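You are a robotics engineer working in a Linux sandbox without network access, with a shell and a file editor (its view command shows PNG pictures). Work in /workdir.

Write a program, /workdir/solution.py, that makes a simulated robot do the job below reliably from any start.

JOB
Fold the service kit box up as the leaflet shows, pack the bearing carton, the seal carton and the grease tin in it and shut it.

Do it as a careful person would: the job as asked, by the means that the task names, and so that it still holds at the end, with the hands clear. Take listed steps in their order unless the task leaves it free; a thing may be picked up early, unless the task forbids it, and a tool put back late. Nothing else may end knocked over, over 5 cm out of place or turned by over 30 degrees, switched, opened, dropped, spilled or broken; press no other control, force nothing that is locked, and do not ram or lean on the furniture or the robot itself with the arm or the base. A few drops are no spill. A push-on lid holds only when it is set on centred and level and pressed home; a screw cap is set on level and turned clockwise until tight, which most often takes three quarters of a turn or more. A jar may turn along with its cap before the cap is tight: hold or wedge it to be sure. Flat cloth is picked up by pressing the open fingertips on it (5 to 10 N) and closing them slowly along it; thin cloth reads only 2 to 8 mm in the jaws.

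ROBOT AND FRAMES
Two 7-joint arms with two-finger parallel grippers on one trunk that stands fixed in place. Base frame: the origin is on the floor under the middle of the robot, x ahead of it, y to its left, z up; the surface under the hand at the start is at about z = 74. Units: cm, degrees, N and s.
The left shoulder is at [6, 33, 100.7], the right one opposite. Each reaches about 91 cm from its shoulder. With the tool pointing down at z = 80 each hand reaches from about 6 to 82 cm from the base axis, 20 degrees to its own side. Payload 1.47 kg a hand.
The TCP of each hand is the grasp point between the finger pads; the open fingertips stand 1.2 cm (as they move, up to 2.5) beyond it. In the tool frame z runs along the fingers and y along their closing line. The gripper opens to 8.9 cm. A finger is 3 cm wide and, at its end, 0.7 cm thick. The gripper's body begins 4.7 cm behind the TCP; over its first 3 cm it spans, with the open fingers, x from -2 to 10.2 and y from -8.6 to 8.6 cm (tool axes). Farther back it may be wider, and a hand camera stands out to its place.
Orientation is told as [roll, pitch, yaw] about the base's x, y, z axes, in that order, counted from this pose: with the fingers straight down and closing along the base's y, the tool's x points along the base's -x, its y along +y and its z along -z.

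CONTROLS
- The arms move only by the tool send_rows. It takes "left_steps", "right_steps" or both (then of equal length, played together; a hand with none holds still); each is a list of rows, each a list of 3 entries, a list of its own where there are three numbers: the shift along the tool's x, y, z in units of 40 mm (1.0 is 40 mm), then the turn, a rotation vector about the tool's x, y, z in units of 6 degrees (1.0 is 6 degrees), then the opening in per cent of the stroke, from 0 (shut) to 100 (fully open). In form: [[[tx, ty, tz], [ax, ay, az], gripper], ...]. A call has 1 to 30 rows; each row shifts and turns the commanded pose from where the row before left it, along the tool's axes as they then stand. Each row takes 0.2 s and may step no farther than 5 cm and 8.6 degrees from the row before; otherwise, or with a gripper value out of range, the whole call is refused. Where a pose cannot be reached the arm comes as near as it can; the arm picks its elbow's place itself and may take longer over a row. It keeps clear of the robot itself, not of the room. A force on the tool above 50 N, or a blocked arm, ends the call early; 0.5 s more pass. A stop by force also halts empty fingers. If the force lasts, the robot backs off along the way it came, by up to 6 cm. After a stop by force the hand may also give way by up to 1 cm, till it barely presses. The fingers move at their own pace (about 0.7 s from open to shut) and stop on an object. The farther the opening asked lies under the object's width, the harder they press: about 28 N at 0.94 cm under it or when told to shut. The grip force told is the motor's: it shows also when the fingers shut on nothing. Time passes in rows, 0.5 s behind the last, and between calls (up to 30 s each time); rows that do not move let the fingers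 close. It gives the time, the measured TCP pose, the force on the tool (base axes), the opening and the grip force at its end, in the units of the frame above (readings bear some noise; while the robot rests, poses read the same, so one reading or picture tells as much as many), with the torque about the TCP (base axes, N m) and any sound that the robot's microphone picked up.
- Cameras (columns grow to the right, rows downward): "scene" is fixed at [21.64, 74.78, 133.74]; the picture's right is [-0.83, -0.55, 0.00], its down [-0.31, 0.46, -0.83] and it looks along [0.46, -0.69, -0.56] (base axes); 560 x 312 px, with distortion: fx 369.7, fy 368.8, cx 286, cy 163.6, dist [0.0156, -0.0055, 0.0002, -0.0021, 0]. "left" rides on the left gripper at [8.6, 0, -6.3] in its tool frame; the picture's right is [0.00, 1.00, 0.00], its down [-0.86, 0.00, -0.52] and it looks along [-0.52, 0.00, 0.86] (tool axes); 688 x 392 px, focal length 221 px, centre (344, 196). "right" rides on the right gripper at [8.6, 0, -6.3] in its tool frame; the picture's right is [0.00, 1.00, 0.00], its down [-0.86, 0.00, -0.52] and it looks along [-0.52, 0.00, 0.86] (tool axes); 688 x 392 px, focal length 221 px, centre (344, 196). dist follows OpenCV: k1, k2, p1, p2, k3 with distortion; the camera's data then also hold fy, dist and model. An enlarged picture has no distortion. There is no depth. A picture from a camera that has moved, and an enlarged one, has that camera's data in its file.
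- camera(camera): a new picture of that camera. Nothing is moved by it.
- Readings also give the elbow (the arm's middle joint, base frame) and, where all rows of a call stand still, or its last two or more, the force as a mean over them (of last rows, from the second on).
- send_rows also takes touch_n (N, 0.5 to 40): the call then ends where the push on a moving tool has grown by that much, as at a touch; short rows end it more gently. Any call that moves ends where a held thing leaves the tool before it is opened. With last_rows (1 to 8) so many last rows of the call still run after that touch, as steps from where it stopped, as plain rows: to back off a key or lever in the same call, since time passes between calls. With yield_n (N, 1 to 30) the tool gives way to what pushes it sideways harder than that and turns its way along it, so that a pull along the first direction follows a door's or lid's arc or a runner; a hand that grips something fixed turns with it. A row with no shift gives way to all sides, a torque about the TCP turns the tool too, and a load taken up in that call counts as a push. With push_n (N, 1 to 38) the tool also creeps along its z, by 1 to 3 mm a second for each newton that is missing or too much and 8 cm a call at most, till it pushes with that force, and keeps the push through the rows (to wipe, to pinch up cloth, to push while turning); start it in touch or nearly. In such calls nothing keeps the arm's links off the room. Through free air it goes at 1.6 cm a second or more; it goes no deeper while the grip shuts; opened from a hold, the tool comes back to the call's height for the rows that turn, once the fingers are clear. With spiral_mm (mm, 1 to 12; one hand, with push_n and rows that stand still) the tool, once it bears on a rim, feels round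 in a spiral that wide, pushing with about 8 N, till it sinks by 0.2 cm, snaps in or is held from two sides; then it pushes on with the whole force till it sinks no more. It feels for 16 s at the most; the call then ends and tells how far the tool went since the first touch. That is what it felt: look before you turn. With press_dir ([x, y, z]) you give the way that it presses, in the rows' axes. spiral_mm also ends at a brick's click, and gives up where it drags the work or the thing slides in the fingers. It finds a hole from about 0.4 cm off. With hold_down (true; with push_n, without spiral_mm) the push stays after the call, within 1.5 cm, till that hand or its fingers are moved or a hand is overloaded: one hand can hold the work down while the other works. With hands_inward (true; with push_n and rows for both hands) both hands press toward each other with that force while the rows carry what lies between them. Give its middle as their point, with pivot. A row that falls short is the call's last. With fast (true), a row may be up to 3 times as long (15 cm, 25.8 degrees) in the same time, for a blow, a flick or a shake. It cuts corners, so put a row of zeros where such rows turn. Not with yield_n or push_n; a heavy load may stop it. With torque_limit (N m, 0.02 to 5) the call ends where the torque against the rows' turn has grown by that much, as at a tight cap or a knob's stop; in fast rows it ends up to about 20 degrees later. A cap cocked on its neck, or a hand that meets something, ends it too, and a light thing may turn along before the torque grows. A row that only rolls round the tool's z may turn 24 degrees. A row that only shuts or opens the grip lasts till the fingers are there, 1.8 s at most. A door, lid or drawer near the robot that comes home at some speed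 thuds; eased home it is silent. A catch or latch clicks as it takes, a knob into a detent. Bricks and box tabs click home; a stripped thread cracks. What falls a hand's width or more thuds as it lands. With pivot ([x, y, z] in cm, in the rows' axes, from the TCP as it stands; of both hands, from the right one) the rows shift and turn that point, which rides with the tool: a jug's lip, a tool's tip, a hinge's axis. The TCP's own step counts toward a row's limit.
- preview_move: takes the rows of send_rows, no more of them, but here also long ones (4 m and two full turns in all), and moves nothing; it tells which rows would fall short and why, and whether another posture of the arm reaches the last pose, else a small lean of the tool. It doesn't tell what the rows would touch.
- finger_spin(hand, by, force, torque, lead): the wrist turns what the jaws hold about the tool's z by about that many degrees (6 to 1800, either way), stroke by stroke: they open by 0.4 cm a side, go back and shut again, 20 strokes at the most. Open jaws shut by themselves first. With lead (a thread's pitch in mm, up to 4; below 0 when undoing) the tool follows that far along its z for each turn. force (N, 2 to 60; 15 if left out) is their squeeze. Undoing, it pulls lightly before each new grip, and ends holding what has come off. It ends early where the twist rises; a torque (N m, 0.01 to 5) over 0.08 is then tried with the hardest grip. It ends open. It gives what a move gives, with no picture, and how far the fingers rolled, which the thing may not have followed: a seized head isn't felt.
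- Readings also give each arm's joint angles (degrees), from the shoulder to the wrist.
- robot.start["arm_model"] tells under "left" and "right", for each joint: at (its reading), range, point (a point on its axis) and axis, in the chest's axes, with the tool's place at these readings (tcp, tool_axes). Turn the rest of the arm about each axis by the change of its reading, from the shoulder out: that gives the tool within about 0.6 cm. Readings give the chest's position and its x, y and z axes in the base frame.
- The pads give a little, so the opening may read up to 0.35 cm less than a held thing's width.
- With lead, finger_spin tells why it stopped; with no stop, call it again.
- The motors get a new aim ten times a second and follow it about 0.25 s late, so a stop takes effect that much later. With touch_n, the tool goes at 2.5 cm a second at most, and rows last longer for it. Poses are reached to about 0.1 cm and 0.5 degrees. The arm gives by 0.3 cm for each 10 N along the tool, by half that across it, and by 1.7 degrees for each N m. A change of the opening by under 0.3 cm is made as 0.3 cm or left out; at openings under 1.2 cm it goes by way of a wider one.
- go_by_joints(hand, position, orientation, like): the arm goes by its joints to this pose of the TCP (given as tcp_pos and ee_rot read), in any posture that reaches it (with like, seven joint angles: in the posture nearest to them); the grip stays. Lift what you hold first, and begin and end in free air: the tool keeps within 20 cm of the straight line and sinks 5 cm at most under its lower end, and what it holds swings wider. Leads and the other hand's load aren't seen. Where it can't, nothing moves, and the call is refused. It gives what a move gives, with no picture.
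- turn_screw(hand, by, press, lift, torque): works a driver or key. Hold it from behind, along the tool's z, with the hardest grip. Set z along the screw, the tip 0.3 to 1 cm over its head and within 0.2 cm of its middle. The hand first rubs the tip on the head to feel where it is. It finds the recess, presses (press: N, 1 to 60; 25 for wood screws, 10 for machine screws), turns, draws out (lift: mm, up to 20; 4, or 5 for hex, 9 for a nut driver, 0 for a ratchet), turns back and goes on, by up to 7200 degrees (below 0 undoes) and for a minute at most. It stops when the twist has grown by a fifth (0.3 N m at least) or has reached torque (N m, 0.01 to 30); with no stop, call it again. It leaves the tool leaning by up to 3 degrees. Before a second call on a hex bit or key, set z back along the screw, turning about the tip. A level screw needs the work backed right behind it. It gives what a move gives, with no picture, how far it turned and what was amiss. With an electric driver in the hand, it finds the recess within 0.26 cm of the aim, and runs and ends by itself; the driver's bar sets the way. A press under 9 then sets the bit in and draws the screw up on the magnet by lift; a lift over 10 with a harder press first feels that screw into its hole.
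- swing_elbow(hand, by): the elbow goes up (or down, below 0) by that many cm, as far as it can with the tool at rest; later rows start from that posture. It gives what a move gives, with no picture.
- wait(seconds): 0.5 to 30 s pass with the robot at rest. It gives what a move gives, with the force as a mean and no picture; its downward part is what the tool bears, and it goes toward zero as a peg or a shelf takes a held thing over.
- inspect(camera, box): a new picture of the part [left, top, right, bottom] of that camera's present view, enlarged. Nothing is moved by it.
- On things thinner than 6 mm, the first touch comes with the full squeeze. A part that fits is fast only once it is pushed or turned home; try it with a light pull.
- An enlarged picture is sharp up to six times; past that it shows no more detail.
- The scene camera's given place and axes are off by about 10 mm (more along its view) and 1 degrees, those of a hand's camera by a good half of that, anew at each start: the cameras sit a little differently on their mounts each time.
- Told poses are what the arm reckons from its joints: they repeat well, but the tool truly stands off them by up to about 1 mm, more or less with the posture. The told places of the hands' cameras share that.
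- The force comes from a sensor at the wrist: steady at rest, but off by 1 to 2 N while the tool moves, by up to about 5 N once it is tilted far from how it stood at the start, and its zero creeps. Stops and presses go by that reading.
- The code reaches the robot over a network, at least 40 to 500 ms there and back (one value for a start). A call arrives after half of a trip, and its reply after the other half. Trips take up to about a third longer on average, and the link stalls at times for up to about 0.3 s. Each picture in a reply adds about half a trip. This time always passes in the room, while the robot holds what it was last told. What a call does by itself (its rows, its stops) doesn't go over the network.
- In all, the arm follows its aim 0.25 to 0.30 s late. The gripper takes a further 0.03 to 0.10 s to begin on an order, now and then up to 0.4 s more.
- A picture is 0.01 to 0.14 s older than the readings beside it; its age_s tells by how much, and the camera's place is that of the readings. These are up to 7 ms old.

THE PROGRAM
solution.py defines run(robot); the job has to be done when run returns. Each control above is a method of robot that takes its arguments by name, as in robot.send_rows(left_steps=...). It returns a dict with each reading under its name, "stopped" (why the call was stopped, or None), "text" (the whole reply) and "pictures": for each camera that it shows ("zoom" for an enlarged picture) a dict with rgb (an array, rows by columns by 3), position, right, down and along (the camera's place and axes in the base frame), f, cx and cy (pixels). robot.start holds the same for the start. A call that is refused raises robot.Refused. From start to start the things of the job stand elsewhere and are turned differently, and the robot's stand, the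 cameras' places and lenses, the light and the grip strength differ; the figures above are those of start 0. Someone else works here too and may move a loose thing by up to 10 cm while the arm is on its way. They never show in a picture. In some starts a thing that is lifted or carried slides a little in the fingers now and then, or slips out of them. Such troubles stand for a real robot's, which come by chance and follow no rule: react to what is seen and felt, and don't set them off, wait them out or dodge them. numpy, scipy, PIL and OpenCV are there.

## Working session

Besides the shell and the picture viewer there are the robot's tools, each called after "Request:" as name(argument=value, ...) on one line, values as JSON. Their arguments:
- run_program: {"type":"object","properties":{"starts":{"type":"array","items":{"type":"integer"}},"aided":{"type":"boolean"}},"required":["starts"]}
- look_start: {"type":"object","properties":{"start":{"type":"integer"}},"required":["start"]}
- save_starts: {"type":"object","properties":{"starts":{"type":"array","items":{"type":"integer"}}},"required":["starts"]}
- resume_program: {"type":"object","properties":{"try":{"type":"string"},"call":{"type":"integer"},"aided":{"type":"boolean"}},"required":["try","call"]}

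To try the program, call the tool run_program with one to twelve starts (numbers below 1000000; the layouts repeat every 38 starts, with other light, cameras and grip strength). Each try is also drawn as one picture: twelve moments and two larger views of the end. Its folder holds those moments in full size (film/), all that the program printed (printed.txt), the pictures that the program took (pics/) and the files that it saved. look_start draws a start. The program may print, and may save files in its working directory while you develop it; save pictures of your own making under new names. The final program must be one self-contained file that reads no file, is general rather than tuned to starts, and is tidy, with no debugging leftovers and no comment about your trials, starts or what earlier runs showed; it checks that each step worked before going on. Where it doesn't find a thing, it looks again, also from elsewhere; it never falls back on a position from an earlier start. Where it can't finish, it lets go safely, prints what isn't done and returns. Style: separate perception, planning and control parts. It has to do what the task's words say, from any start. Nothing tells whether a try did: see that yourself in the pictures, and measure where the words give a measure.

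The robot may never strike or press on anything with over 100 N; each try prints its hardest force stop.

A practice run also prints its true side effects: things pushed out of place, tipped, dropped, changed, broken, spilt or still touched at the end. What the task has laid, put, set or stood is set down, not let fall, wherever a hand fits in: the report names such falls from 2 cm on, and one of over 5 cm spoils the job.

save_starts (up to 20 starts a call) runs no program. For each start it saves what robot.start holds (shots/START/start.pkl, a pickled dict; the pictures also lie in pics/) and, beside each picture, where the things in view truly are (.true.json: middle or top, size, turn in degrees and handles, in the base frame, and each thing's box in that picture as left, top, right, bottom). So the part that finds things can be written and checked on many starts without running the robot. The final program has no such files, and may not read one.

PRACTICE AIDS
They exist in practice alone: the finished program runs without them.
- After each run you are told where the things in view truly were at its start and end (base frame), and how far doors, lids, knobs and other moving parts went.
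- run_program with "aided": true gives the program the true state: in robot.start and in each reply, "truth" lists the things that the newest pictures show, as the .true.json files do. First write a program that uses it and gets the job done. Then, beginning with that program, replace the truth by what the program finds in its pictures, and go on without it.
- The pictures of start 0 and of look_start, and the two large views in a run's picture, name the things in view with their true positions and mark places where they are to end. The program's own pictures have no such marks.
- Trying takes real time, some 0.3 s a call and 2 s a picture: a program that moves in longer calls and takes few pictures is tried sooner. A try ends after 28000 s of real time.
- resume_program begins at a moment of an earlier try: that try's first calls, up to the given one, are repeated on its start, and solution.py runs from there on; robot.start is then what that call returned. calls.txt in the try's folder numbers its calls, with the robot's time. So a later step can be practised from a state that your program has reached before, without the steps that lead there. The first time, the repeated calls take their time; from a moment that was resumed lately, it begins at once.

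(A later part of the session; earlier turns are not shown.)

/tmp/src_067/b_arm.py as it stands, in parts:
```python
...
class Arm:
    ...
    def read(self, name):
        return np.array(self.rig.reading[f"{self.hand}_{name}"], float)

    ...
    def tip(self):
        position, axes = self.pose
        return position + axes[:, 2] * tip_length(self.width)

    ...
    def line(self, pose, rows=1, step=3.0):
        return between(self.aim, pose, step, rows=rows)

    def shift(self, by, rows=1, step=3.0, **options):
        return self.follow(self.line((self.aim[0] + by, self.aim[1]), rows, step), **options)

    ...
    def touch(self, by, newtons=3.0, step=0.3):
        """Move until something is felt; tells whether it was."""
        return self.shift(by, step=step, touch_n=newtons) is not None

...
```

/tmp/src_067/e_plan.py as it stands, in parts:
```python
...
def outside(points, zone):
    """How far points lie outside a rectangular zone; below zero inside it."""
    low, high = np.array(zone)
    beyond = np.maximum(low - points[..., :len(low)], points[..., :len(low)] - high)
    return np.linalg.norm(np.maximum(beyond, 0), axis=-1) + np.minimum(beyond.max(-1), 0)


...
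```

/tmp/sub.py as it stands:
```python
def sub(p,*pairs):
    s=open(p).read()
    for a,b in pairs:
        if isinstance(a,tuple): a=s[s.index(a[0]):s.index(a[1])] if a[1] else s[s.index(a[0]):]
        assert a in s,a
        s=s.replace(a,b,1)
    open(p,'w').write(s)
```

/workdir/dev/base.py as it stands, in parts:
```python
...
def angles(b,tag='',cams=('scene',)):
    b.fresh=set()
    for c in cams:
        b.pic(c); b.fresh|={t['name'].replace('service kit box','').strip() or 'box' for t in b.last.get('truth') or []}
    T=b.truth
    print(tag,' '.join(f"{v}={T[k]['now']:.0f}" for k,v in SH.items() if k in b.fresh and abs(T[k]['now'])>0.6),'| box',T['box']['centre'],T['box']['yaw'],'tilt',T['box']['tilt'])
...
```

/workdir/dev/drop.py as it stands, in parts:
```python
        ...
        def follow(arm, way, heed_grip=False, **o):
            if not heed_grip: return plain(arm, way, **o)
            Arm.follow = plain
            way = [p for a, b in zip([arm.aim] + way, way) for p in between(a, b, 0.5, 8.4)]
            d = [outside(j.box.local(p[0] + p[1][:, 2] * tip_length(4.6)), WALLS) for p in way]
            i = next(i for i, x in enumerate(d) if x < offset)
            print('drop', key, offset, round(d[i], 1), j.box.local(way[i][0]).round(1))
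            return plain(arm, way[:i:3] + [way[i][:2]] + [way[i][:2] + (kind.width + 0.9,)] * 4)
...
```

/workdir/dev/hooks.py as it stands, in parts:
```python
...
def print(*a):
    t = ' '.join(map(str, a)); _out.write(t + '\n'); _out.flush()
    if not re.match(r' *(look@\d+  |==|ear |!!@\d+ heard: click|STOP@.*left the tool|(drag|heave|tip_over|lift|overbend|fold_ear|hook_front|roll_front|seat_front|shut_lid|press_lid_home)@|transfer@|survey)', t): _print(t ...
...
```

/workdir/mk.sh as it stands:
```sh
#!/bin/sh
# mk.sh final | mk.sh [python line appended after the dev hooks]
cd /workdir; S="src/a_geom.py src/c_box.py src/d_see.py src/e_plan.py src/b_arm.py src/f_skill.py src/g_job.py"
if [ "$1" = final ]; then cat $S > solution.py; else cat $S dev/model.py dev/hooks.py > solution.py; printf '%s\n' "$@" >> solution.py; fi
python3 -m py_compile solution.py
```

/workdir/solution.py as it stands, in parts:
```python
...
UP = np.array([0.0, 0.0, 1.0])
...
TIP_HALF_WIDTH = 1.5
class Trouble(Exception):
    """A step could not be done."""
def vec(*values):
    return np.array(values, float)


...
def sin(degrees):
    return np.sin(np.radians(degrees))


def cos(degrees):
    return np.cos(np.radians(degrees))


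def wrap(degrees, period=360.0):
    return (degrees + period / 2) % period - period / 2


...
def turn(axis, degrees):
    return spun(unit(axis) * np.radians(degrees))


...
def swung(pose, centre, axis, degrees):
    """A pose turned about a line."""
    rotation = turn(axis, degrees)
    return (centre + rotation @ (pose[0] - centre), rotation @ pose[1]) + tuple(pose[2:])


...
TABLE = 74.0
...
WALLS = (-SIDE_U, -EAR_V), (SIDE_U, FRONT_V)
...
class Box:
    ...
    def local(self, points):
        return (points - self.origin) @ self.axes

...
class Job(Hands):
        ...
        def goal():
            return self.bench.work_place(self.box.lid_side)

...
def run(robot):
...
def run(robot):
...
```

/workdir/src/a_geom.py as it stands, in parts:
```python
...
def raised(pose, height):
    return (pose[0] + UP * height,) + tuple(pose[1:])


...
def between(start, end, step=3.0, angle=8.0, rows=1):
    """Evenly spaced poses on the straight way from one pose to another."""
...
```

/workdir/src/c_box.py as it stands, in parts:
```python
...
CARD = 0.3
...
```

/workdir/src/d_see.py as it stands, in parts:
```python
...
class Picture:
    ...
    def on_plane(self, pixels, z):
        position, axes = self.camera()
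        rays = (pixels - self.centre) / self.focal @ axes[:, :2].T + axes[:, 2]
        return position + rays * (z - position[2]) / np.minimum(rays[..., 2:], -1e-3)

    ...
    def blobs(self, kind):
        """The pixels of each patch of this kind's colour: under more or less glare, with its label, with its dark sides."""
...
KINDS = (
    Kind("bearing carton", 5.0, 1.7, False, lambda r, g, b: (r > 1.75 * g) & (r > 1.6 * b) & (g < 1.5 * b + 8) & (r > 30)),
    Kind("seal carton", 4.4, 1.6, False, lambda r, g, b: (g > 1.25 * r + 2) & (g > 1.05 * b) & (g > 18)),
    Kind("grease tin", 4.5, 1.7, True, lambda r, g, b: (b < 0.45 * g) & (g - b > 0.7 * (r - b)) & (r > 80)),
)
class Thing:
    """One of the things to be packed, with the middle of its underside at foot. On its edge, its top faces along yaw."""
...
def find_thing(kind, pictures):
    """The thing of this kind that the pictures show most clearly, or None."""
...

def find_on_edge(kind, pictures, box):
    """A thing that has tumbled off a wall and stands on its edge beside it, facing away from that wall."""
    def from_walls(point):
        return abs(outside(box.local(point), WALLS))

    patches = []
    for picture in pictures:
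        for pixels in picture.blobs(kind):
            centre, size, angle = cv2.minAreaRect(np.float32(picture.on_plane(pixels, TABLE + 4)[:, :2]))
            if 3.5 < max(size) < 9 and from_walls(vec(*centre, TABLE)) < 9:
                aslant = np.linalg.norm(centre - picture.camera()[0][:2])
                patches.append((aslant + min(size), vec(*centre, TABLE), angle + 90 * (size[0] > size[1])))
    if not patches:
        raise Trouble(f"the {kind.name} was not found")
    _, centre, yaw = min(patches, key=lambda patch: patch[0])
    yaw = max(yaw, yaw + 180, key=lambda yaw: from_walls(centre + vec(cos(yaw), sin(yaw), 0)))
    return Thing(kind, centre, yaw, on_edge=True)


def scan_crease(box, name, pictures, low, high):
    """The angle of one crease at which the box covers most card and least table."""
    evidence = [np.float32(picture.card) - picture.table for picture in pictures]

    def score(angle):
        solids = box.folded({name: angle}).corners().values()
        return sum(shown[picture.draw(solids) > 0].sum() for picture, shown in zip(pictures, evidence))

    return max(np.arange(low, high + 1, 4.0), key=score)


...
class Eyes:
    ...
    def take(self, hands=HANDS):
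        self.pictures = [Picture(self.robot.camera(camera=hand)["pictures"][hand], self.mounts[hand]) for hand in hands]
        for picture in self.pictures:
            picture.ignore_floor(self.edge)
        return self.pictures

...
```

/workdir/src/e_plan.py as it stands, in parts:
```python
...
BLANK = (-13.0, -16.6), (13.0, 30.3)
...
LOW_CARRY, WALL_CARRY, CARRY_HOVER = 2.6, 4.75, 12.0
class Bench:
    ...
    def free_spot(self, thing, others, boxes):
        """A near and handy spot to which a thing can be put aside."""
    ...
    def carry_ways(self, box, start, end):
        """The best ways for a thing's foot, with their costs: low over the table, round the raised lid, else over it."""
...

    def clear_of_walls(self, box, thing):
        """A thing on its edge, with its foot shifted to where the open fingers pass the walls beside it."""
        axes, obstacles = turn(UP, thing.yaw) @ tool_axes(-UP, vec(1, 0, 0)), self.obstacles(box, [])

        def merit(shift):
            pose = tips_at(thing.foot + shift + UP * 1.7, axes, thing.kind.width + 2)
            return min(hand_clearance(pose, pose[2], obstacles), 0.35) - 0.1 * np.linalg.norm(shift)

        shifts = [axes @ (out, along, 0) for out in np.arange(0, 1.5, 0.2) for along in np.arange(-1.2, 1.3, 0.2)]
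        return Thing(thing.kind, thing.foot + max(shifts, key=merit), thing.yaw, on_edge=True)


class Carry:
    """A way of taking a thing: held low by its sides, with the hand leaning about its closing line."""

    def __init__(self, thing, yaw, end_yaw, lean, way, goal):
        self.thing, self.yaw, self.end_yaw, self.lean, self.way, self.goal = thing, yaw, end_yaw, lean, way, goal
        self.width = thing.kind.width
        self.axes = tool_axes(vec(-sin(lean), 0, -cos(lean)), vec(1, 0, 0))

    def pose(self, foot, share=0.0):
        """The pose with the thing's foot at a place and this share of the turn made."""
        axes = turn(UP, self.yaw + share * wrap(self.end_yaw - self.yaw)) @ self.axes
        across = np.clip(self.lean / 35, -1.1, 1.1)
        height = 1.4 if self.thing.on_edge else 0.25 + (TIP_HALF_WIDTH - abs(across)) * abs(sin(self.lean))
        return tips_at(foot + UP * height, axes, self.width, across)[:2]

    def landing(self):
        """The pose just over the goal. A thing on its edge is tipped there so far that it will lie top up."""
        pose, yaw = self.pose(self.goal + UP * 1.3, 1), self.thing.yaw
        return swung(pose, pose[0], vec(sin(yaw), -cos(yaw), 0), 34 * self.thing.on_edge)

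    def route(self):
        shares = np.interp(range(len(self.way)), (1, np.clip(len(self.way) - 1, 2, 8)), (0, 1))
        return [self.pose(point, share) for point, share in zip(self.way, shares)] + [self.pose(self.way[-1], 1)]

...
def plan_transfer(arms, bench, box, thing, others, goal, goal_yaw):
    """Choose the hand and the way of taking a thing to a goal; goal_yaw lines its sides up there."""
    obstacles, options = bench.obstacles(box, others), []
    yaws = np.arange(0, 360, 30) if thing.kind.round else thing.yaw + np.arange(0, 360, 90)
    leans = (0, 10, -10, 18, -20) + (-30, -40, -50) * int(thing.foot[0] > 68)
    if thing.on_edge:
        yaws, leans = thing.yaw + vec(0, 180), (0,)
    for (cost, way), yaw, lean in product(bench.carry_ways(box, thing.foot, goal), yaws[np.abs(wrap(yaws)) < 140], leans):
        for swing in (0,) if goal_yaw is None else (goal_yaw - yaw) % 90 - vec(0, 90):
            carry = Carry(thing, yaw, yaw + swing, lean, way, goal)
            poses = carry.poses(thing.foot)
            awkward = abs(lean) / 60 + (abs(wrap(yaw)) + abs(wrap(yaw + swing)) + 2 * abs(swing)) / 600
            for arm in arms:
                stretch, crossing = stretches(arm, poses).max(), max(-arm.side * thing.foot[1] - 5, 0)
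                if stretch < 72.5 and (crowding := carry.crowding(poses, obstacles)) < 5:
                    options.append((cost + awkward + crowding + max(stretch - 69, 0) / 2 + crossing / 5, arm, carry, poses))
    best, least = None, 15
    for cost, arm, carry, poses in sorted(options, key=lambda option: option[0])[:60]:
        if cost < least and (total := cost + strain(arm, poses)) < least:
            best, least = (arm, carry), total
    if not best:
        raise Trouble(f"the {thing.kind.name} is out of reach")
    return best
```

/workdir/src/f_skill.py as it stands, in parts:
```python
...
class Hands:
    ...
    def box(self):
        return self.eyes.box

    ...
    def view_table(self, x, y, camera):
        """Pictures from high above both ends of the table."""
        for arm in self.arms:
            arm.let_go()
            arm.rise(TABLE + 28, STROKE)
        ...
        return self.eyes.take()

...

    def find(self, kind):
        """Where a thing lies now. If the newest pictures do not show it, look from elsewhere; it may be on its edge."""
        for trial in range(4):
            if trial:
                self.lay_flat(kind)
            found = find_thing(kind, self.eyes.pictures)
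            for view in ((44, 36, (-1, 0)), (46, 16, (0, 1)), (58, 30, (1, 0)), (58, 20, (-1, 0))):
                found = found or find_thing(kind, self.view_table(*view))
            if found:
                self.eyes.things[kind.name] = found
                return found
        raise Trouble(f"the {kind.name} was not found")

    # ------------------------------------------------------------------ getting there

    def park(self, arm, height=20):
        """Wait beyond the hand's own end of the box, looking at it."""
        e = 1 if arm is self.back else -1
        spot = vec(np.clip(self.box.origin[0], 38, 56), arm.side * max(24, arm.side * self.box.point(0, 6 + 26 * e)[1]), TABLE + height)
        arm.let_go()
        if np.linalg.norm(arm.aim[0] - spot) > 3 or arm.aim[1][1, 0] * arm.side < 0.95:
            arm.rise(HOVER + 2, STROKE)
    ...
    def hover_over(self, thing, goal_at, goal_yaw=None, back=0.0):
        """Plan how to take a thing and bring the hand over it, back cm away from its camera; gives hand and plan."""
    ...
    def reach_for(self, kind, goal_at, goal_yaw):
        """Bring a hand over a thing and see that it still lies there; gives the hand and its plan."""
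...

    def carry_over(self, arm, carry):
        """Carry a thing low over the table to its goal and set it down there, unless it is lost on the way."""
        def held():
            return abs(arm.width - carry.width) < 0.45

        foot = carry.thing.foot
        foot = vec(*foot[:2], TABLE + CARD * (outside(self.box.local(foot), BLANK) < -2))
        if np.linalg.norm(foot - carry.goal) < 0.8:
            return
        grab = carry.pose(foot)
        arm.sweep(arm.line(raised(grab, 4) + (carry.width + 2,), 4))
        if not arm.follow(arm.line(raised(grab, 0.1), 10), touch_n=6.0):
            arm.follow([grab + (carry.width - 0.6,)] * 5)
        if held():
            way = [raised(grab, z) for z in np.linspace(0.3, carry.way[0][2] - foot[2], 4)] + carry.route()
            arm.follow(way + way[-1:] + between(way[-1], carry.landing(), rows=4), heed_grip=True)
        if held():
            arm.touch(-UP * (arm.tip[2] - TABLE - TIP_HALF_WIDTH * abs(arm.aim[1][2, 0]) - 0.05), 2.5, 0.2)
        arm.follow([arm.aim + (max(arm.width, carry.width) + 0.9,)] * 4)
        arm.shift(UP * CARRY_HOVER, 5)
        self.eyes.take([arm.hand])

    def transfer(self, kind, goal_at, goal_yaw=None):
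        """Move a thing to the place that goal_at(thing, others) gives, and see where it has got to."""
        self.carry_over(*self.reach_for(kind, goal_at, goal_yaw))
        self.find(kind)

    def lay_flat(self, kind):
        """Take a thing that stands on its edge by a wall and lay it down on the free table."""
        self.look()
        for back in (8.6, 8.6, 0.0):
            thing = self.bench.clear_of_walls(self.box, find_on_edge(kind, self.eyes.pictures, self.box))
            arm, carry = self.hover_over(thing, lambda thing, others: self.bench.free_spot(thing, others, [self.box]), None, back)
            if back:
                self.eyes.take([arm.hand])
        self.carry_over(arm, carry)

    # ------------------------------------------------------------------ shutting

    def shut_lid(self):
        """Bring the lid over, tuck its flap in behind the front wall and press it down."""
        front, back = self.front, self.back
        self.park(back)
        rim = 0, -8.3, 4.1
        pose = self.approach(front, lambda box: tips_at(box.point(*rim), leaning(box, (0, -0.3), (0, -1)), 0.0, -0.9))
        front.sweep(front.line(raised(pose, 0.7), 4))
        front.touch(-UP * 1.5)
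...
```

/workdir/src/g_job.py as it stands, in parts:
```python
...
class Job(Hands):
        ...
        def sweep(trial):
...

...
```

```bash
cd /workdir; cat src/g_job.py; cat dev/hooks.py; cat dev/drop.py
```

```text
# ======================================================================
# The job: its steps, each checked and tried again
# ======================================================================

EFFORTS = (125, 0, 0), (138, 0, 0), (150, 0, 0), (150, 14, 3), (150, 28, 12), (150, 38, 28)
FRONT_SHAPES = [dict(zip(("front wall", "wall top", "inner wall"), angles))
                for angles in ((42, 0, 0), (36, 38, 0), (49, 45, 0), (50, 55, 20), (52, 57, 50), (52, 60, 80), (89, 80, 99))]
LID_SHAPES = [dict(zip(("back wall", "lid", "flap"), angles)) for angles in ((20, 0, 45), (42, 35, 55), (88, 92, 87))]


class Job(Hands):
    """Folding the box in the leaflet's order, packing it and shutting it."""

    def __init__(self, robot):
        super().__init__(robot)
        self.kept = 0.5
        self.locked = False

    def steps(self):
        return [("find the blank", self.survey),
                ("fold the sides up", self.fold_sides),
                ("fold the ears in", self.fold_ears),
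                ("roll the front wall over and lock it", self.fold_front),
                ("fold the wings and the flap", self.fold_lid_parts),
                ("fold the back wall", self.fold_back),
                ("pack the cartons and the tin", self.pack),
                ("shut the lid", self.shut)]

    def angle(self, name):
        return self.box.angles[name]

    def until(self, done, action, tries, what, scans=(), shapes=({},)):
        """Repeat an action until its result is seen; after trouble, free the hands and look anew."""
        for trial in range(tries):
            if done():
                return
            try:
                action(trial)
            except Trouble as trouble:
                print(f"{what}: {trouble}")
                self.stand_back()
                self.look(*scans, shapes=shapes)
        if not done():
            raise Trouble(f"{what} did not work")

    def stand_back(self):
        for arm in sorted(self.arms, key=lambda arm: bool(arm.duty)):
            arm.let_go()
            arm.rise(HOVER + 2)
        for arm in self.arms:
            self.park(arm)

    def square_up(self, slack=(2.0, 2.5, 6.0)):
        """Have the box at the work place, with none of the things in the way."""
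        def goal():
            return self.bench.work_place(self.box.lid_side)

        def boxes():
            return [self.box] + [self.box.at(place) for place in self.bench.slide(self.box, goal())]

        def in_the_way():
            swept = boxes()
            return [thing.kind for thing in self.eyes.things.values() if self.bench.in_the_way(thing.foot, swept)]

        def tidy(_):
            if in_the_way():
                self.transfer(in_the_way()[0], lambda thing, others: self.bench.free_spot(thing, others, boxes()))
                self.stand_back()
                self.look()
            else:
                self.stand_back()
                self.drag(goal())

        for kind in KINDS:
            if kind.name not in self.eyes.things:
                self.find(kind)
        self.until(lambda: (np.abs(self.box.place - goal()) < slack).all() and not in_the_way(), tidy, 12, "making room")

    # ------------------------------------------------------------------ the panels

    def break_crease(self, name):
        """New creases are too stiff to be lifted: pin the panel and turn the rest of the box about it."""
        front, back = self.front, self.back
        k = -1 if "near" in name else 1
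        if name == "far side":
            self.hold(back, (11, 1.5, CARD), (0, 0.35), 30)
            self.heave(front)
            self.step_back(front, -16)
            back.let_go()
        elif name == "near side":
            self.hold(back, (-11, 1.5, CARD), (0, 0.35), 30)
            self.pinch(front, lambda box, opening: astride_side(box, 1, -4, -20, opening))
            self.tip_over(front, name, 36)
        elif name == "front wall":
            self.hold(front, (2, -10, CARD), (0, -0.6), 30)
            self.pinch(back, lambda box, opening: astride_side(box, -1, 3, 30, opening))
            self.tip_over(back, name, 48)
        elif name == "back wall":
            self.hold(back, (-1, 10.2, CARD), (0, 0.8), 24, (1, 0))
            self.pinch(front, lambda box, opening: astride_side(box, -1, -4, -35, opening))
            self.tip_over(front, name, 60)
        elif name == "flap":
            self.hold(back, (0, 29, CARD), (0, 0.35), 24, (1, 0))
            self.pinch(front, lambda box, opening: astride_side(box, -1, 0, -20, opening))
            self.tip_over(front, name, 43)
        else:
            self.hold(back, (10.5 * k, 20, CARD), (0.12 * k, 0.3), 24)
            self.pinch(front, lambda box, opening: astride_front(box, -k, opening))
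            self.tip_over(front, name, 37, 0.6)
        self.stand_back()
        self.look((name, -2, 42))

    def hold_for(self, name):
        """Hold the box down with the hand that does not work on this panel; gives the one that does."""
        if "wing" in name or name == "flap":
            self.hold(self.front, (0, 15.5, CARD), (0, -0.45), 30)
            return self.back
        self.hold(self.back, (0, 4, CARD), (0, 0.4), 30)
        return self.front

    def look_after(self, arm, *scans):
        self.step_back(arm, -11 if arm is self.front else 32)
        self.look(*scans)

    def raise_panel(self, name):
        """Bring a panel from flat to the slant at which it rests once it has been upright."""
        def advance(trial):
            if self.angle(name) < (7 if trial < 3 else 12):
                self.break_crease(name)
                return
            arm = self.hold_for(name)
            self.lift(arm, name, (2 if name == "front wall" else 4.5) + 0.7 * trial)
            self.look_after(arm, (name, 2, 74))

        self.until(lambda: self.angle(name) > 30, advance, 8, f"raising the {name}", [(name, -2, 130)])

    def stand_up(self, name):
        """Overbend a panel, harder each time, till it rests upright."""
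        self.raise_panel(name)
        if self.angle(name) < 70:
            self.kept = self.angle(name) / 90
        first = int(np.interp(self.kept, (0.5, 0.53, 0.58, 0.63, 0.68), (4.5, 3.5, 2.5, 1.5, 0.5))) - ("wing" in name)
        efforts = list(EFFORTS[max(first, 0):])
        ears = [(ear, -56, 8) for ear, panel in PANELS.items() if panel.parent == name]

        def bend(_):
            arm = self.hold_for(name)
            self.overbend(arm, name, *efforts[0])
            efforts.pop(0)
            self.look_after(arm, (name, 34, 102), *ears)

        self.until(lambda: self.angle(name) > 88 or not efforts, bend, len(efforts) + 2, f"folding the {name}", [(name, -2, 130)])
        if self.angle(name) < 78:
            raise Trouble(f"the {name} does not stay up")

    def fold_sides(self):
        self.square_up((0.7 if self.bench.edge > 37 else 1.2, 2.0, 3.0))
        for name in ("far side", "near side"):
            self.stand_up(name)

    def fold_ears(self):
        self.stand_back()
        self.look()
        self.square_up()
        for k, e in product(SIDES, ENDS):
            self.tuck_ear(k, e, f"{SIDES[k]} {ENDS[e]} ear")

    def tuck_ear(self, k, e, name):
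        """Fold an ear in. One that only points inward after three sweeps is left for its wall to push home."""
        sweeps = []

        def sweep(trial):
            self.turn_ear(k, e, name, trial)
            sweeps.append(trial)

        self.until(lambda: self.angle(name) > (64 if len(sweeps) < 3 else 24), sweep, 5, f"folding the {name}",
                   [(f"{SIDES[k]} side", 58, 118)])

    def turn_ear(self, k, e, name, trial):
        arm = self.back if e > 0 else self.front
        holder = self.other(arm)
        self.pinch(holder, lambda box, opening: astride_side(box, k, -2.5 * e, -22 * e, opening, EAR_LEAN),
                   lambda box, opening: astride_side(box, k, -2.5 * e, -22 * e, opening, -1))
        self.eyes.expect({f"{SIDES[k]} side": 90 - EAR_LEAN})
        self.fold_ear(arm, k, e, min(82 / max(self.kept, 0.52) + 6 * trial, 168))
        for hand in (arm, holder):
            self.step_back(hand, 17 if hand is self.back else -17, 13)
        self.eyes.expect({name: 85})
        self.look((f"{SIDES[k]} side", 70, 118))
        self.eyes.measure_ear(name)

    def fold_front(self):
        self.stand_back()
        self.look()
        self.square_up()
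        self.raise_panel("front wall")
        self.until(lambda: self.locked, self.roll_and_lock, 6, "locking the front wall", shapes=FRONT_SHAPES)
        self.eyes.expect({name: 90 for name in PANELS if re.search("side|front|top|inner", name)}, fixed=True)

    def roll_and_lock(self, trial):
        def hooked():
            return self.angle("wall top") + self.angle("inner wall") > 26

        def standing():
            return self.angle("front wall") > 66

        self.square_up((4, 8, 15))
        arm = self.hold_for("front wall")
        if not standing() and (trial % 3 == 2 or not hooked()):
            self.hook_front(arm, 105 + 4 * trial)
            self.look_after(arm, ("wall top", 0, 80), ("front wall", 22, 62))
        if not standing():
            self.roll_front(self.hold_for("front wall"))
            self.eyes.expect({"wall top": 80, "inner wall": 98})
            self.look_after(arm, ("front wall", 30, 94))
        if standing():
            height = self.seat_front(arm)
            self.eyes.expect({"wall top": 90, "inner wall": 89})
            self.look_after(arm, ("front wall", 30, 94))
            self.locked = standing() and 3.6 < height < 4.2 and bool(self.rig.clicks or trial)
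        if not self.locked:
            raise Trouble("it is not locked yet")

    def fold_lid_parts(self):
        self.stand_back()
        self.look()
        self.square_up()
        for name in ("near wing", "far wing", "flap"):
            self.until(lambda: self.angle(name) > 7, lambda _: self.break_crease(name), 3, f"breaking the {name}",
                       [(name, -2, 42)])
        for name in ("near wing", "far wing"):
            self.stand_up(name)
        self.raise_panel("flap")

    def fold_back(self):
        self.stand_back()
        self.look()
        self.square_up()
        self.until(lambda: self.angle("back wall") > 12, lambda _: self.break_crease("back wall"), 3, "breaking the back wall",
                   [("back wall", -2, 42)])
        self.seat_front(self.front)
        self.stand_back()

    # ------------------------------------------------------------------ packing and shutting

    def packed(self, kind):
        thing = self.eyes.things[kind.name]
        return (outside(self.box.local(thing.corners()), ((-7.6, -6.9), (7.6, 7.7))) < 0).all()

    def pack(self):
        def put_in(_):
            kind = next(kind for kind in KINDS if not self.packed(kind))
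            self.transfer(kind, lambda thing, others: self.box.point(*SLOTS[kind.name], CARD), self.box.place[2])
            self.stand_back()
            self.step_back(self.front, -6, 20)
            self.look()
            for kind in KINDS:
                self.find(kind)

        self.until(lambda: all(map(self.packed, KINDS)), put_in, 9, "packing")

    def shut(self):
        heights = [99.0]

        def close(_):
            self.shut_lid()
            heights.append(self.press_lid_home())
            self.eyes.expect({"back wall": 90, "lid": 92, "flap": 87})
            self.stand_back()
            self.look(("lid", 0, 96), ("back wall", 30, 94))

        self.until(lambda: heights[-1] < 4.4 and self.angle("back wall") + self.angle("lid") > 165,
                   close, 4, "shutting the lid", [("back wall", -2, 94), ("lid", -2, 96)], LID_SHAPES)


def run(robot):
    job = Job(robot)
    steps = job.steps()
    try:
        while steps:
            steps[0][1]()
            steps.pop(0)
        print("The box is folded, packed and shut.")
    except (Trouble, robot.Refused) as trouble:
        print(f"Stopped: {trouble}. Not done: {'; '.join(name for name, _ in steps)}.")
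        for arm in job.arms:
            arm.let_go()
            arm.rise(HOVER + 2)


# ---------------------------------------------------------------- dev only
import time as _time, pickle as _pickle, copy as _copy, zlib as _zlib
_T = {}
_print = print; _out = open('dev.txt', 'w')
def print(*a):
    t = ' '.join(map(str, a)); _out.write(t + '\n'); _out.flush()
    if not re.match(r' *(look@\d+  |==|ear |!!@\d+ heard: click|STOP@.*left the tool|(drag|heave|tip_over|lift|overbend|fold_ear|hook_front|roll_front|seat_front|shut_lid|press_lid_home)@|transfer@|survey)', t): _print(t[:150])
_AB = {'far side':'fS','near side':'nS','far front ear':'fFE','near front ear':'nFE','far back ear':'fBE','near back ear':'nBE','front wall':'FW','wall top':'WT','inner wall':'IW','back wall':'BW','lid':'LID','far wing':'fW','near wing':'nW','flap':'FL'}
_J = []
def _note(reply):
    for t in reply.get('truth') or []:
        _T[t['name'].replace('service kit box', '').strip()] = t
def _tname(n, ls):
    far, near = ('right', 'left') if ls > 0 else ('left', 'right')
    return n.replace('far', far).replace('near', near).replace('wing', 'lid wing').replace('flap', 'lid flap')
def _tplace(ls):
    if '' not in _T: return None
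    A = [(0, 0)]; B = [_T['']['centre'][:2]]
    for n, p in {'back wall': (0, 8.15), 'front wall': (0, -8.15), 'left side': (-9.15, 0), 'right side': (9.15, 0)}.items():
        if n in _T and np.linalg.norm(np.array(_T[n]['pivot'][:2]) - B[0]) - np.hypot(*p) < 0.15: A.append(p); B.append(_T[n]['pivot'][:2])
    A = np.array(A, float); B = np.array(B, float); A0 = A - A.mean(0); B0 = B - B.mean(0)
    a = np.degrees(np.arctan2((A0[:, 0] * B0[:, 1] - A0[:, 1] * B0[:, 0]).sum(), (A0 * B0).sum())) if len(A) > 2 else _T['']['yaw']
    c = B.mean(0) - turn(UP, a)[:2, :2] @ A.mean(0)
    return vec(c[0], c[1], wrap(a, 180))
def _true(n):
    t = _T.get(_tname(n, _J[0].box.lid_side)); return t['now'] if t else float('nan')
def _state(names=None):
    return ' '.join(f"{_AB[n]}={_true(n):.0f}" for n in (names or _AB) if names or abs(_true(n)) > 2) if _T else ''
class _Spy:
    def __init__(s, robot): s._r = robot; s.start = robot.start; s.Refused = robot.Refused; s.n = N0; s.m = 0; s.log = open('log.txt', 'w'); _note(robot.start)
    def __getattr__(s, c):
        def call(**k):
            try: r = getattr(s._r, c)(**k)
            except s._r.Refused as e:
                print('   REFUSED', c, k.get('hand'), str(e)[:150]); raise
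            s.n += 1; _note(r); s.m += c == 'camera'
            if c != 'camera':
                hs = [h for h in HANDS if h + '_steps' in k or k.get('hand') == h]
                s.log.write(f"{s.n} t={r.get('t')} {c} {[(h, len(k.get(h + '_steps', ()))) for h in hs]} {[(a, b) for a, b in k.items() if a in ('touch_n', 'push_n', 'seconds')]} {(r.get('stopped') or '')[:70]}\n"
                            + ''.join(f"      {h[0]} p={r.get(h + '_tcp_pos')} r={r.get(h + '_ee_rot')} F={r.get(h + '_contact_force')} w={r.get(h + '_width')} j={np.round(r.get(h + '_joint angles', ())).astype(int).tolist()}\n" for h in HANDS)
                            + (f"      {_tplace(_J[0].box.lid_side).round(2)} {_state()}\n" if _T and _J and _J[0].box else '')); s.log.flush()
            if r.get('stopped') and 'touch_n' not in k: print(f'   STOP@{s.n}', r['stopped'][:110])
            for l in r['text'].split('\n'):
                if re.search('short by|heard:', l): print(f'   !!@{s.n}', l[:130])
            return r
        return call
def _wrap(cls, name, after):
    plain = getattr(cls, name)
    def f(self, *a, **k):
        out = plain(self, *a, **k); after(self, out, *a, **k); return out
    setattr(cls, name, f)
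def _dump():
    j = _J[0]; b = j.box
    return dict(place=b.place, ls=b.lid_side, angles=b.angles, mounts=j.eyes.mounts, things={n: (t.foot, t.yaw) for n, t in j.eyes.things.items()}, clear=_zlib.compress(np.packbits(j.eyes.clear).tobytes()), edge=j.eyes.edge, fixed=j.eyes.fixed,
                arms={a.hand: (a.aim, a.opening, a.way_out, a.duty) for a in j.arms}, job={k: v for k, v in vars(j).items() if isinstance(v, (int, float, bool, np.floating))})
def _looked(eyes, ok, scans=(), shapes=({},)):
    b = eyes.box; tp = _tplace(b.lid_side); big = []
    for n, ab in _AB.items():
        t = _true(n); e = b.angles[n]
        if n in [s[0] for s in scans] + list(shapes[0]) or (abs(e - t) > 4 and 'ear' not in n): big.append(f"{ab}={e:.0f}" + (f"/{t:.0f}" if _T else ''))
    err = b.place - tp if tp is not None else b.place
    if not ok or big or np.abs(err[:2]).max() > 0.15 and _T:
        print(f"  look@{eyes.robot.n}", '' if ok else 'BAD', eyes.agreement, err.round(2), *big)
    _pickle.dump((b.place, b.lid_side, b.angles, eyes.mounts, {n: (t.foot, t.yaw) for n, t in eyes.things.items()}, tp, {n: _true(n) for n in _AB}, scans, len(eyes.pictures), eyes.robot.m, _dump()), open(f'look{eyes.robot.n:04d}.pkl', 'wb'))
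_wrap(Eyes, 'follow_box', _looked)
_wrap(Eyes, 'measure_ear', lambda e, o, n: print(f"  ear {_AB[n]}={e.box.angles[n]:.0f}/{_true(n):.0f}"))
def _surveyed(j, o):
    tp = _tplace(j.box.lid_side)
    print('survey', j.box.place.round(1), j.box.lid_side, None if tp is None else (j.box.place - tp).round(2), 'edge', j.eyes.edge, 'goal', j.bench.work_place(j.box.lid_side), *[m.round(2) for m in j.eyes.mounts.values()],
          *[(n[0], (t.foot[:2] - (_T[n]['centre'][:2] if n in _T else 0)).round(1)) for n, t in j.eyes.things.items()])
    _pickle.dump((j.eyes.clear, j.eyes.edge), open('table.pkl', 'wb'))
_wrap(Hands, 'survey', _surveyed)
for _n in ('drag', 'heave', 'tip_over', 'lift', 'overbend', 'fold_ear', 'hook_front', 'roll_front', 'seat_front', 'transfer', 'shut_lid', 'press_lid_home'):
    def _said(j, out, *a, _n=_n, **k):
        args = [(_AB.get(x, x) if isinstance(x, str) else x.name[0] if isinstance(x, Kind) else round(float(x))) for x in a if isinstance(x, (str, int, float, Kind))]
        print(f"{_n}@{j.eyes.robot.n}", *args, '' if out is None else out if isinstance(out, (bool, np.bool_)) else round(out, 2), '|', _state([x for x in a if isinstance(x, str)]) if _n != 'transfer' else '', j.box.place.round(1) if _n == 'drag' else '')
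    _wrap(Hands, _n, _said)
_run = run
def run(robot):
    _init = Job.__init__; _steps = Job.steps
    def init(j, r):
        _init(j, r); _J[:] = [j]
        if RESUME:
            d = _pickle.loads(bytes.fromhex(RESUME)); ls = d['ls']
            j.eyes.box = Box(d['place'], ls, d['angles'])
            for h in HANDS: j.eyes.mounts[h][:] = d['mounts'][h]
            j.eyes.things = {k.name: Thing(k, *d['things'][k.name]) for k in KINDS if k.name in d['things']}
            j.eyes.clear = np.unpackbits(np.frombuffer(_zlib.decompress(d['clear']), np.uint8)).reshape(Ground.SHAPE) > 0; j.eyes.edge = d['edge']; j.eyes.fixed = d.get('fixed', set())
            j.bench = Bench(j.eyes.clear, j.eyes.edge); j.back, j.front = j.arms[::ls]
            for a in j.arms: a.aim, a.opening, a.way_out, a.duty = d['arms'][a.hand]
            vars(j).update(d['job'])
            SETUP(j)
    def steps(j):
        def timed(name, f):
            def g():
                print(f'== {name} @{j.eyes.robot.n} t={j.rig.reading.get("t")}'); f()
            return name, g
        return [timed(*s) for s in _steps(j)[FIRST:LAST]]
    Job.__init__ = init; Job.steps = steps
    if RESUME:
        robot.start.update({k: v for k, v in MODEL.items() if k not in robot.start})
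        if not all(h in robot.start.get('pictures', {}) for h in HANDS):
            robot.start['pictures'] = {h: dict(position=(0, 0, 0), right=(1, 0, 0), down=(0, 1, 0), along=(0, 0, 1), f=221, cx=344, cy=196, rgb=np.zeros((392, 688, 3))) for h in HANDS}
    _run(_Spy(robot)); print('end', _state(), 'cpu', round(_time.process_time()))
RESUME = None; N0 = 0; FIRST = 0; LAST = 99; SETUP = lambda j: None
def _drops(j, plan):
    kinds = {k.name[0]: k for k in KINDS}
    plain = Arm.follow
    _wrap(Hands, 'hover_over', lambda j, o, t, *a, **k: t.on_edge and print('hover', j.eyes.robot.n, j.box.local(t.foot).round(1), round(t.yaw), o[0].hand, round(o[1].yaw), o[1].goal, _tell(j, t.kind)))
    for key, offset in plan:
        kind = kinds[key]
        def follow(arm, way, heed_grip=False, **o):
            if not heed_grip: return plain(arm, way, **o)
            Arm.follow = plain
            way = [p for a, b in zip([arm.aim] + way, way) for p in between(a, b, 0.5, 8.4)]
            d = [outside(j.box.local(p[0] + p[1][:, 2] * tip_length(4.6)), WALLS) for p in way]
            i = next(i for i, x in enumerate(d) if x < offset)
            print('drop', key, offset, round(d[i], 1), j.box.local(way[i][0]).round(1))
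            return plain(arm, way[:i:3] + [way[i][:2]] + [way[i][:2] + (kind.width + 0.9,)] * 4)
        Arm.follow = follow
        try: j.transfer(kind, lambda thing, others: j.box.point(*SLOTS[kind.name], CARD), j.box.place[2])
        except Trouble as t: print('T', t)
        Arm.follow = plain
        j.stand_back(); j.step_back(j.front, -6, 20); j.look()
        print('truth', j.eyes.robot.n, _tell(j, kind))
def _tell(j, kind):
    t = _T.get(kind.name); return t and (j.box.local(np.array(t['centre'])).round(1), t['yaw'], t.get('tilt'))
```

```bash
cd /workdir; cat /tmp/sub.py; cat tools/res.py; grep -h " w=4\.\| w=5\.0" runs/067_start*/log.txt | grep -o " w=[0-9.]*" | sort | uniq -c | sort -k2 | awk '{printf "%s:%s ", $2, $1}'; echo; cat runs/069_start12/dev.txt | cut -c1-200
```

```text
def sub(p,*pairs):
    s=open(p).read()
    for a,b in pairs:
        if isinstance(a,tuple): a=s[s.index(a[0]):s.index(a[1])] if a[1] else s[s.index(a[0]):]
        assert a in s,a
        s=s.replace(a,b,1)
    open(p,'w').write(s)
# res.py run look FIRST LAST [more lines]: build solution.py to resume at that look
import sys,glob,pickle,subprocess
run,n=sys.argv[1],int(sys.argv[2])
d=f'/workdir/runs/{run}' if '_' in run else glob.glob(f'/workdir/runs/{int(run):03d}_*')[0]
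st=pickle.load(open(f'{d}/look{n:04d}.pkl','rb'))[10]
subprocess.run(['/workdir/mk.sh',f"RESUME='{pickle.dumps(st).hex()}'; N0={n}; FIRST={sys.argv[3]}; LAST={sys.argv[4]}",*sys.argv[5:]],check=True); print(d.split('/')[-1],n)
w=4.0:428 w=4.03:35 w=4.04:15 w=4.05:32 w=4.07:1 w=4.08:7 w=4.09:1 w=4.11:7 w=4.12:4 w=4.13:2 w=4.15:2 w=4.16:14 w=4.17:6 w=4.21:1 w=4.23:1 w=4.31:6 w=4.32:31 w=4.35:10 w=4.36:2 w=4.37:4 w=4.39:4 w=4.4:29 w=4.41:1 w=4.44:24 w=4.45:11 w=4.47:4 w=4.48:1 w=4.53:1 w=4.73:1 w=4.95:5 w=4.96:4 w=4.97:12 w=4.99:26 w=5.0:47 w=5.01:18 w=5.02:3 w=5.03:3 w=5.04:17 w=5.05:4 w=5.07:4 w=5.08:6 
  look@495  (452, 24) [ 0.07  0.06 -0.17] FL=35/44
drop b -0.1 -0.2 [-2.1 -7.6  7.3]
transfer@514 b 1  |  
  look@519  (373, 9) [ 0.08 -0.13 -0.1 ] FL=36/44
truth 519 (array([-1.7, -5.1,  2.8]), 98.0, 90)
drop s -0.8 -1.1 [ 1.  -6.7  7.3]
  look@552  (271, 27) [ 0.13 -0.21  0.27] fW=104/100 FL=34/44
hover 553 [ 0.4 -4.7  0. ] 95 right 275 [ 54. -38.  74.] (array([ 0.5, -4.7,  2.6]), 7.0, 111)
hover 556 [ 0.5 -4.6  0. ] 95 right 275 [ 64. -36.  74.] (array([ 0.5, -4.7,  2.6]), 7.0, 111)
hover 559 [ 0.5 -4.5  0. ] 95 right 275 [ 54. -38.  74.] (array([ 0.5, -4.7,  2.6]), 7.0, 111)
  look@586  (317, 29) [ 0.17 -0.16 -0.06] fW=105/100 FL=36/44
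T the seal carton was not found
  look@591  (392, 7) [ 0.1  -0.12 -0.27] FL=37/44
truth 591 (array([ -0. , -31.2,   2.2]), 5.0, 90)
drop g -0.2 -0.3 [8.4 4.4 7.6]
  look@623  (309, 17) [ 0.2  -0.2  -0.02] fW=104/100 FL=36/44
hover 624 [-2.1  3.7  0. ] 277 right 277 [ 58. -36.  74.] (array([7.6, 4.6, 2.5]), -88.0, 88)
hover 627 [7.6 5.2 0. ] 177 right 357 [ 60. -36.  74.] (array([7.6, 4.6, 2.5]), -88.0, 88)
hover 630 [7.2 5.5 0. ] 180 right 360 [ 60. -36.  74.] (array([7.6, 4.6, 2.5]), -88.0, 88)
   !!@640 right hand out of reach, approached as far as the arm can: row 3 (row 3: the arm is stretched; short by 2.3 cm and 0.0 degrees)
transfer@643 g 1  |  
  look@648 BAD (0, 67) [ 0.8  36.62 -3.58] fW=104/100 FL=36/44
  look@652 BAD (0, 68) [ 0.8  36.62 -3.58] fW=104/100 FL=36/44
  look@656 BAD (98, 48) [ 0.8  36.62 -3.58] fW=104/100 FL=36/44
```

```bash
cd /workdir; grep -B3 -A1 " w=4\.53\| w=4\.73" runs/067_start*/log.txt | cut -c1-190; python3 - <<'E'
import re,glob,collections
c=collections.Counter()
for f in glob.glob('/workdir/runs/06[2-7]_start*/log.txt'):
    L=open(f).read().split('\n')
    for i,l in enumerate(L):
        m=re.search(r"send_rows \[\('(l|r)\w+', 5\)\] \[\]",l)
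        if m and 'touch_n' in ''.join(L[max(i-4,0):i-2]):
            w=float(re.search(r' w=([\d.]+)',L[i+1 if m.group(1)=='l' else i+2]).group(1))
            if 3.5<w<6: c[w]+=1
print(sorted(c.items()))
E
```

```text
runs/067_start15/log.txt-      [43.56 -5.98  1.82] fS=89 nS=90 fFE=89 nFE=89 fBE=84 nBE=82 FW=83 WT=38
runs/067_start15/log.txt-279 t=590.5 send_rows [('right', 14)] [] 
runs/067_start15/log.txt-      l p=[43.5, -2.62, 77.06] r=[-0.1, -21.8, -88.1] F=[-0.4, 0.9, 29.0] w=0.0 j=[11, 25, 30, 130, 19, 14, 111]
runs/067_start15/log.txt:      r p=[43.83, -15.57, 80.59] r=[-60.1, 0.0, -178.3] F=[-0.5, -3.3, 4.2] w=4.73 j=[-14, 18, 13, 138, 72, 60, -62]
runs/067_start15/log.txt-      [43.56 -5.98  1.82] fS=89 nS=90 fFE=89 nFE=89 fBE=84 nBE=82 FW=80 WT=43
--
runs/067_start21/log.txt-      [56.62 -5.28  2.64] fS=88 nS=88 fFE=89 nFE=89 fBE=82 nBE=81 FW=84 WT=41
runs/067_start21/log.txt-345 t=682.8 send_rows [('right', 14)] [] 
runs/067_start21/log.txt-      l p=[56.44, -1.87, 77.06] r=[0.3, -21.7, -87.5] F=[0.4, 0.7, 29.8] w=0.0 j=[8, 39, 25, 106, 7, 27, 113]
runs/067_start21/log.txt:      r p=[57.16, -14.97, 80.35] r=[-62.9, 0.1, -177.3] F=[-0.2, -3.4, -0.1] w=4.53 j=[-26, 41, 28, 110, 56, 57, -48]
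runs/067_start21/log.txt-      [56.62 -5.28  2.64] fS=88 nS=88 fFE=89 nFE=89 fBE=82 nBE=81 FW=83 WT=41
[(3.77, 1), (3.8, 2), (3.84, 1), (3.87, 1), (3.88, 1), (4.31, 5), (4.32, 32), (4.33, 1), (4.35, 15), (4.36, 13), (4.37, 6), (4.38, 5), (4.39, 4), (4.4, 20), (4.41, 1), (4.43, 4), (4.44, 30), (4.45, 11), (4.47, 1), (4.48, 2), (4.49, 1), (4.99, 23), (5.0, 33), (5.01, 10), (5.02, 5), (5.04, 1)]
```

```bash
cd /workdir; python3 - <<'E'
exec(open('/tmp/sub.py').read())
sub('src/d_see.py',(('def find_on_edge','def scan_crease'),'''def find_on_edge(kind, picture, box, near):
    """A thing that has tumbled off a wall near a point and stands on its edge, facing away from that wall."""
    def from_walls(point):
        return abs(outside(box.local(point), WALLS))

    patches = []
    for pixels in picture.blobs(kind):
        centre, size, angle = cv2.minAreaRect(np.float32(picture.on_plane(pixels, TABLE + 4)[:, :2]))
        distance = np.linalg.norm(centre - near[:2])
        if 3.5 < max(size) < 9 and distance < 8:
            patches.append((distance + min(size), vec(*centre, TABLE), angle + 90 * (size[0] > size[1])))
    if not patches:
        return None
    _, centre, yaw = min(patches, key=lambda patch: patch[0])
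    yaw = max(yaw, yaw + 180, key=lambda yaw: from_walls(centre + vec(cos(yaw), sin(yaw), 0)))
    return Thing(kind, centre, yaw, on_edge=True)


'''))
sub('src/e_plan.py',(('    def clear_of_walls','class Carry'),'''
def clear_of_walls(box, thing):
    """A thing on its edge, with its foot shifted to where both open fingers come down on its own side of the walls."""
    axes, side = turn(UP, thing.yaw), np.sign(outside(box.local(thing.foot), WALLS))
    fingers = np.array(list(product((-1, 1), (-1, 1), (0,)))) * (TIP_HALF_WIDTH, thing.kind.width / 2 + 1.7, 0)

    def merit(shift):
        room = side * outside(box.local(thing.foot + (shift + fingers) @ axes.T), WALLS)
        return np.minimum(room, 0.8).sum() - 0.1 * np.linalg.norm(shift)

    shifts = [vec(out, along, 0) for out in np.arange(0, 1.1, 0.2) for along in np.arange(-1.2, 1.3, 0.2)]
    return Thing(thing.kind, thing.foot + axes @ max(shifts, key=merit), thing.yaw, on_edge=True)


'''),
(('    def landing','    def route'),'''    def landing(self):
        """The pose just over the goal. A thing on its edge is tipped there so far that it will lie top up."""
        pose = self.pose(self.goal + UP * 1.3, 1)
        return swung(pose, pose[0], pose[1][:, 1], -2.7 * self.lean * self.thing.on_edge)

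'''),
('''    if thing.on_edge:
        yaws, leans = thing.yaw + vec(0, 180), (0,)
    for (cost, way), yaw, lean in product(bench.carry_ways(box, thing.foot, goal), yaws[np.abs(wrap(yaws)) < 140], leans):
''','''    grips = [(thing.yaw, 20), (thing.yaw + 180, -20)] if thing.on_edge else product(yaws, leans)
    grips = [(yaw, lean) for yaw, lean in grips if abs(wrap(yaw)) < 140]
    for (cost, way), (yaw, lean) in product(bench.carry_ways(box, thing.foot, goal), grips):
'''),
('''        across = np.clip(self.lean / 35, -1.1, 1.1)
        height = 1.4 if self.thing.on_edge else 0.25 + (TIP_HALF_WIDTH - abs(across)) * abs(sin(self.lean))
''','''        across = 0.0 if self.thing.on_edge else np.clip(self.lean / 35, -1.1, 1.1)
        height = 1.9 if self.thing.on_edge else 0.25 + (TIP_HALF_WIDTH - abs(across)) * abs(sin(self.lean))
'''))
sub('src/f_skill.py',(('    def find(self','    # ------------------------------------------------------------------ getting there'),'''    def find(self, kind):
        """Where a thing lies now. If the newest pictures do not show it, look from elsewhere."""
        found = find_thing(kind, self.eyes.pictures)
        for view in ((44, 36, (-1, 0)), (46, 16, (0, 1)), (58, 30, (1, 0)), (58, 20, (-1, 0))):
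            found = found or find_thing(kind, self.view_table(*view))
        if not found:
            raise Trouble(f"the {kind.name} was not found")
        self.eyes.things[kind.name] = found
        return found

'''),
('return abs(arm.width - carry.width) < 0.45','return -0.45 < arm.width - carry.width < 0.15'),
(('    def transfer(self','    # ------------------------------------------------------------------ shutting'),'''    def transfer(self, kind, goal_at, goal_yaw=None):
        """Move a thing to the place that goal_at(thing, others) gives, and see where it has got to."""
        arm, carry = self.reach_for(kind, goal_at, goal_yaw)
        self.carry_over(arm, carry)
        for _ in range(3):
            if self.box.angles["far side"] > 45 and abs(outside(self.box.local(arm.tip), WALLS)) < 5:
                arm = self.lay_flat(kind, arm)
        self.find(kind)

    def lay_flat(self, kind, arm):
        """If a thing let go by a wall stands on its edge, look straight down on it and lay it on the free table."""
        near = arm.tip
        for back in (8.6, 8.6, 0.0):
            thing = find_on_edge(kind, self.eyes.pictures[0], self.box, near)
            if not thing or find_thing(kind, self.eyes.pictures):
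                return arm
            thing = clear_of_walls(self.box, thing)
            arm, carry = self.hover_over(thing, lambda thing, others: self.bench.free_spot(thing, others, [self.box]), None, back)
            if back:
                self.eyes.take([arm.hand])
        self.carry_over(arm, carry)
        return arm

'''))
E
python3 - <<'E'
import numpy as np,sys
sys.path.insert(0,'/workdir')
import subprocess; subprocess.run(['/workdir/mk.sh','final'])
from solution import *
for yaw,lean in ((0,20),(180,-20)):
    t=Thing(KINDS[0],(50,0,74),0,True)
    c=Carry(t,yaw,yaw,lean,np.array([[50,0,78.]]*4),vec(50,-30,74))
    g=c.pose(t.foot); l=c.landing()
    print(g[0].round(2),g[1][:,2].round(2),l[0].round(2),l[1][:,2].round(2),'top ->',(l[1]@g[1].T@vec(1,0,0)).round(2))
E
```

```text
[50.77  0.   78.02] [-0.34  0.   -0.94] [ 50.77 -30.    79.32] [-0.96  0.   -0.28] top -> [ 0.59  0.   -0.81]
[50.77 -0.   78.02] [-0.34  0.   -0.94] [ 50.77 -30.    79.32] [-0.96  0.   -0.28] top -> [ 0.59  0.   -0.81]
```

```bash
cd /workdir; python3 - <<'E'
exec(open('/tmp/sub.py').read())
sub('src/e_plan.py',('-2.7 * self.lean','2.7 * self.lean'))
sub('src/f_skill.py',(('    def carry_over','    # ------------------------------------------------------------------ shutting'),'''    def reach_on_edge(self, kind, arm):
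        """Look straight down on a thing that was let go by a wall. If it stands on its edge, plan to lay it aside."""
        near = arm.tip
        if self.box.angles["far side"] < 45 or abs(outside(self.box.local(near), WALLS)) > 6:
            return None
        for back in (8.6, 8.6, 0.0):
            thing = find_on_edge(kind, self.eyes.pictures[0], self.box, near)
            if not thing or find_thing(kind, self.eyes.pictures):
                return None
            arm, carry = self.hover_over(clear_of_walls(self.box, thing),
                                         lambda thing, others: self.bench.free_spot(thing, others, [self.box]), None, back)
            if back:
                self.eyes.take([arm.hand])
        return arm, carry

    def carry_over(self, arm, carry):
        """Carry a thing low over the table to its goal and set it down there; tells whether it was held all the way."""
        def held():
            return -0.45 < arm.width - carry.width < 0.15

        foot = carry.thing.foot
        foot = vec(*foot[:2], TABLE + CARD * (outside(self.box.local(foot), BLANK) < -2))
        if np.linalg.norm(foot - carry.goal) < 0.8:
            return True
        grab = carry.pose(foot)
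        arm.sweep(arm.line(raised(grab, 4) + (carry.width + 2,), 4))
        if not arm.follow(arm.line(raised(grab, 0.1), 10), touch_n=6.0):
            arm.follow([grab + (carry.width - 0.6,)] * 5)
        if held():
            way = [raised(grab, z) for z in np.linspace(0.3, carry.way[0][2] - foot[2], 4)] + carry.route()
            arm.follow(way + way[-1:] + between(way[-1], carry.landing(), rows=4), heed_grip=True)
        arrived = held()
        if arrived:
            arm.touch(-UP * (arm.tip[2] - TABLE - TIP_HALF_WIDTH * abs(arm.aim[1][2, 0]) - 0.05), 2.5, 0.2)
        arm.follow([arm.aim + (max(arm.width, carry.width) + 0.9,)] * 4)
        arm.shift(UP * CARRY_HOVER, 5)
        self.eyes.take([arm.hand])
        return arrived

    def transfer(self, kind, goal_at, goal_yaw=None):
        """Move a thing to the place that goal_at(thing, others) gives, and see where it has got to."""
        plan = self.reach_for(kind, goal_at, goal_yaw)
        for _ in range(4):
            if plan:
                plan = not self.carry_over(*plan) and self.reach_on_edge(kind, plan[0])
        self.find(kind)

'''))
E
python3 tools/res.py 065_start12 490 6 6 "$(cat dev/drop.py)" "SETUP = lambda j: (j.stand_back(), j.look(), _drops(j, [('b',-0.1),('s',-0.8),('g',-0.2)]))"
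```

```text
065_start12 490
```

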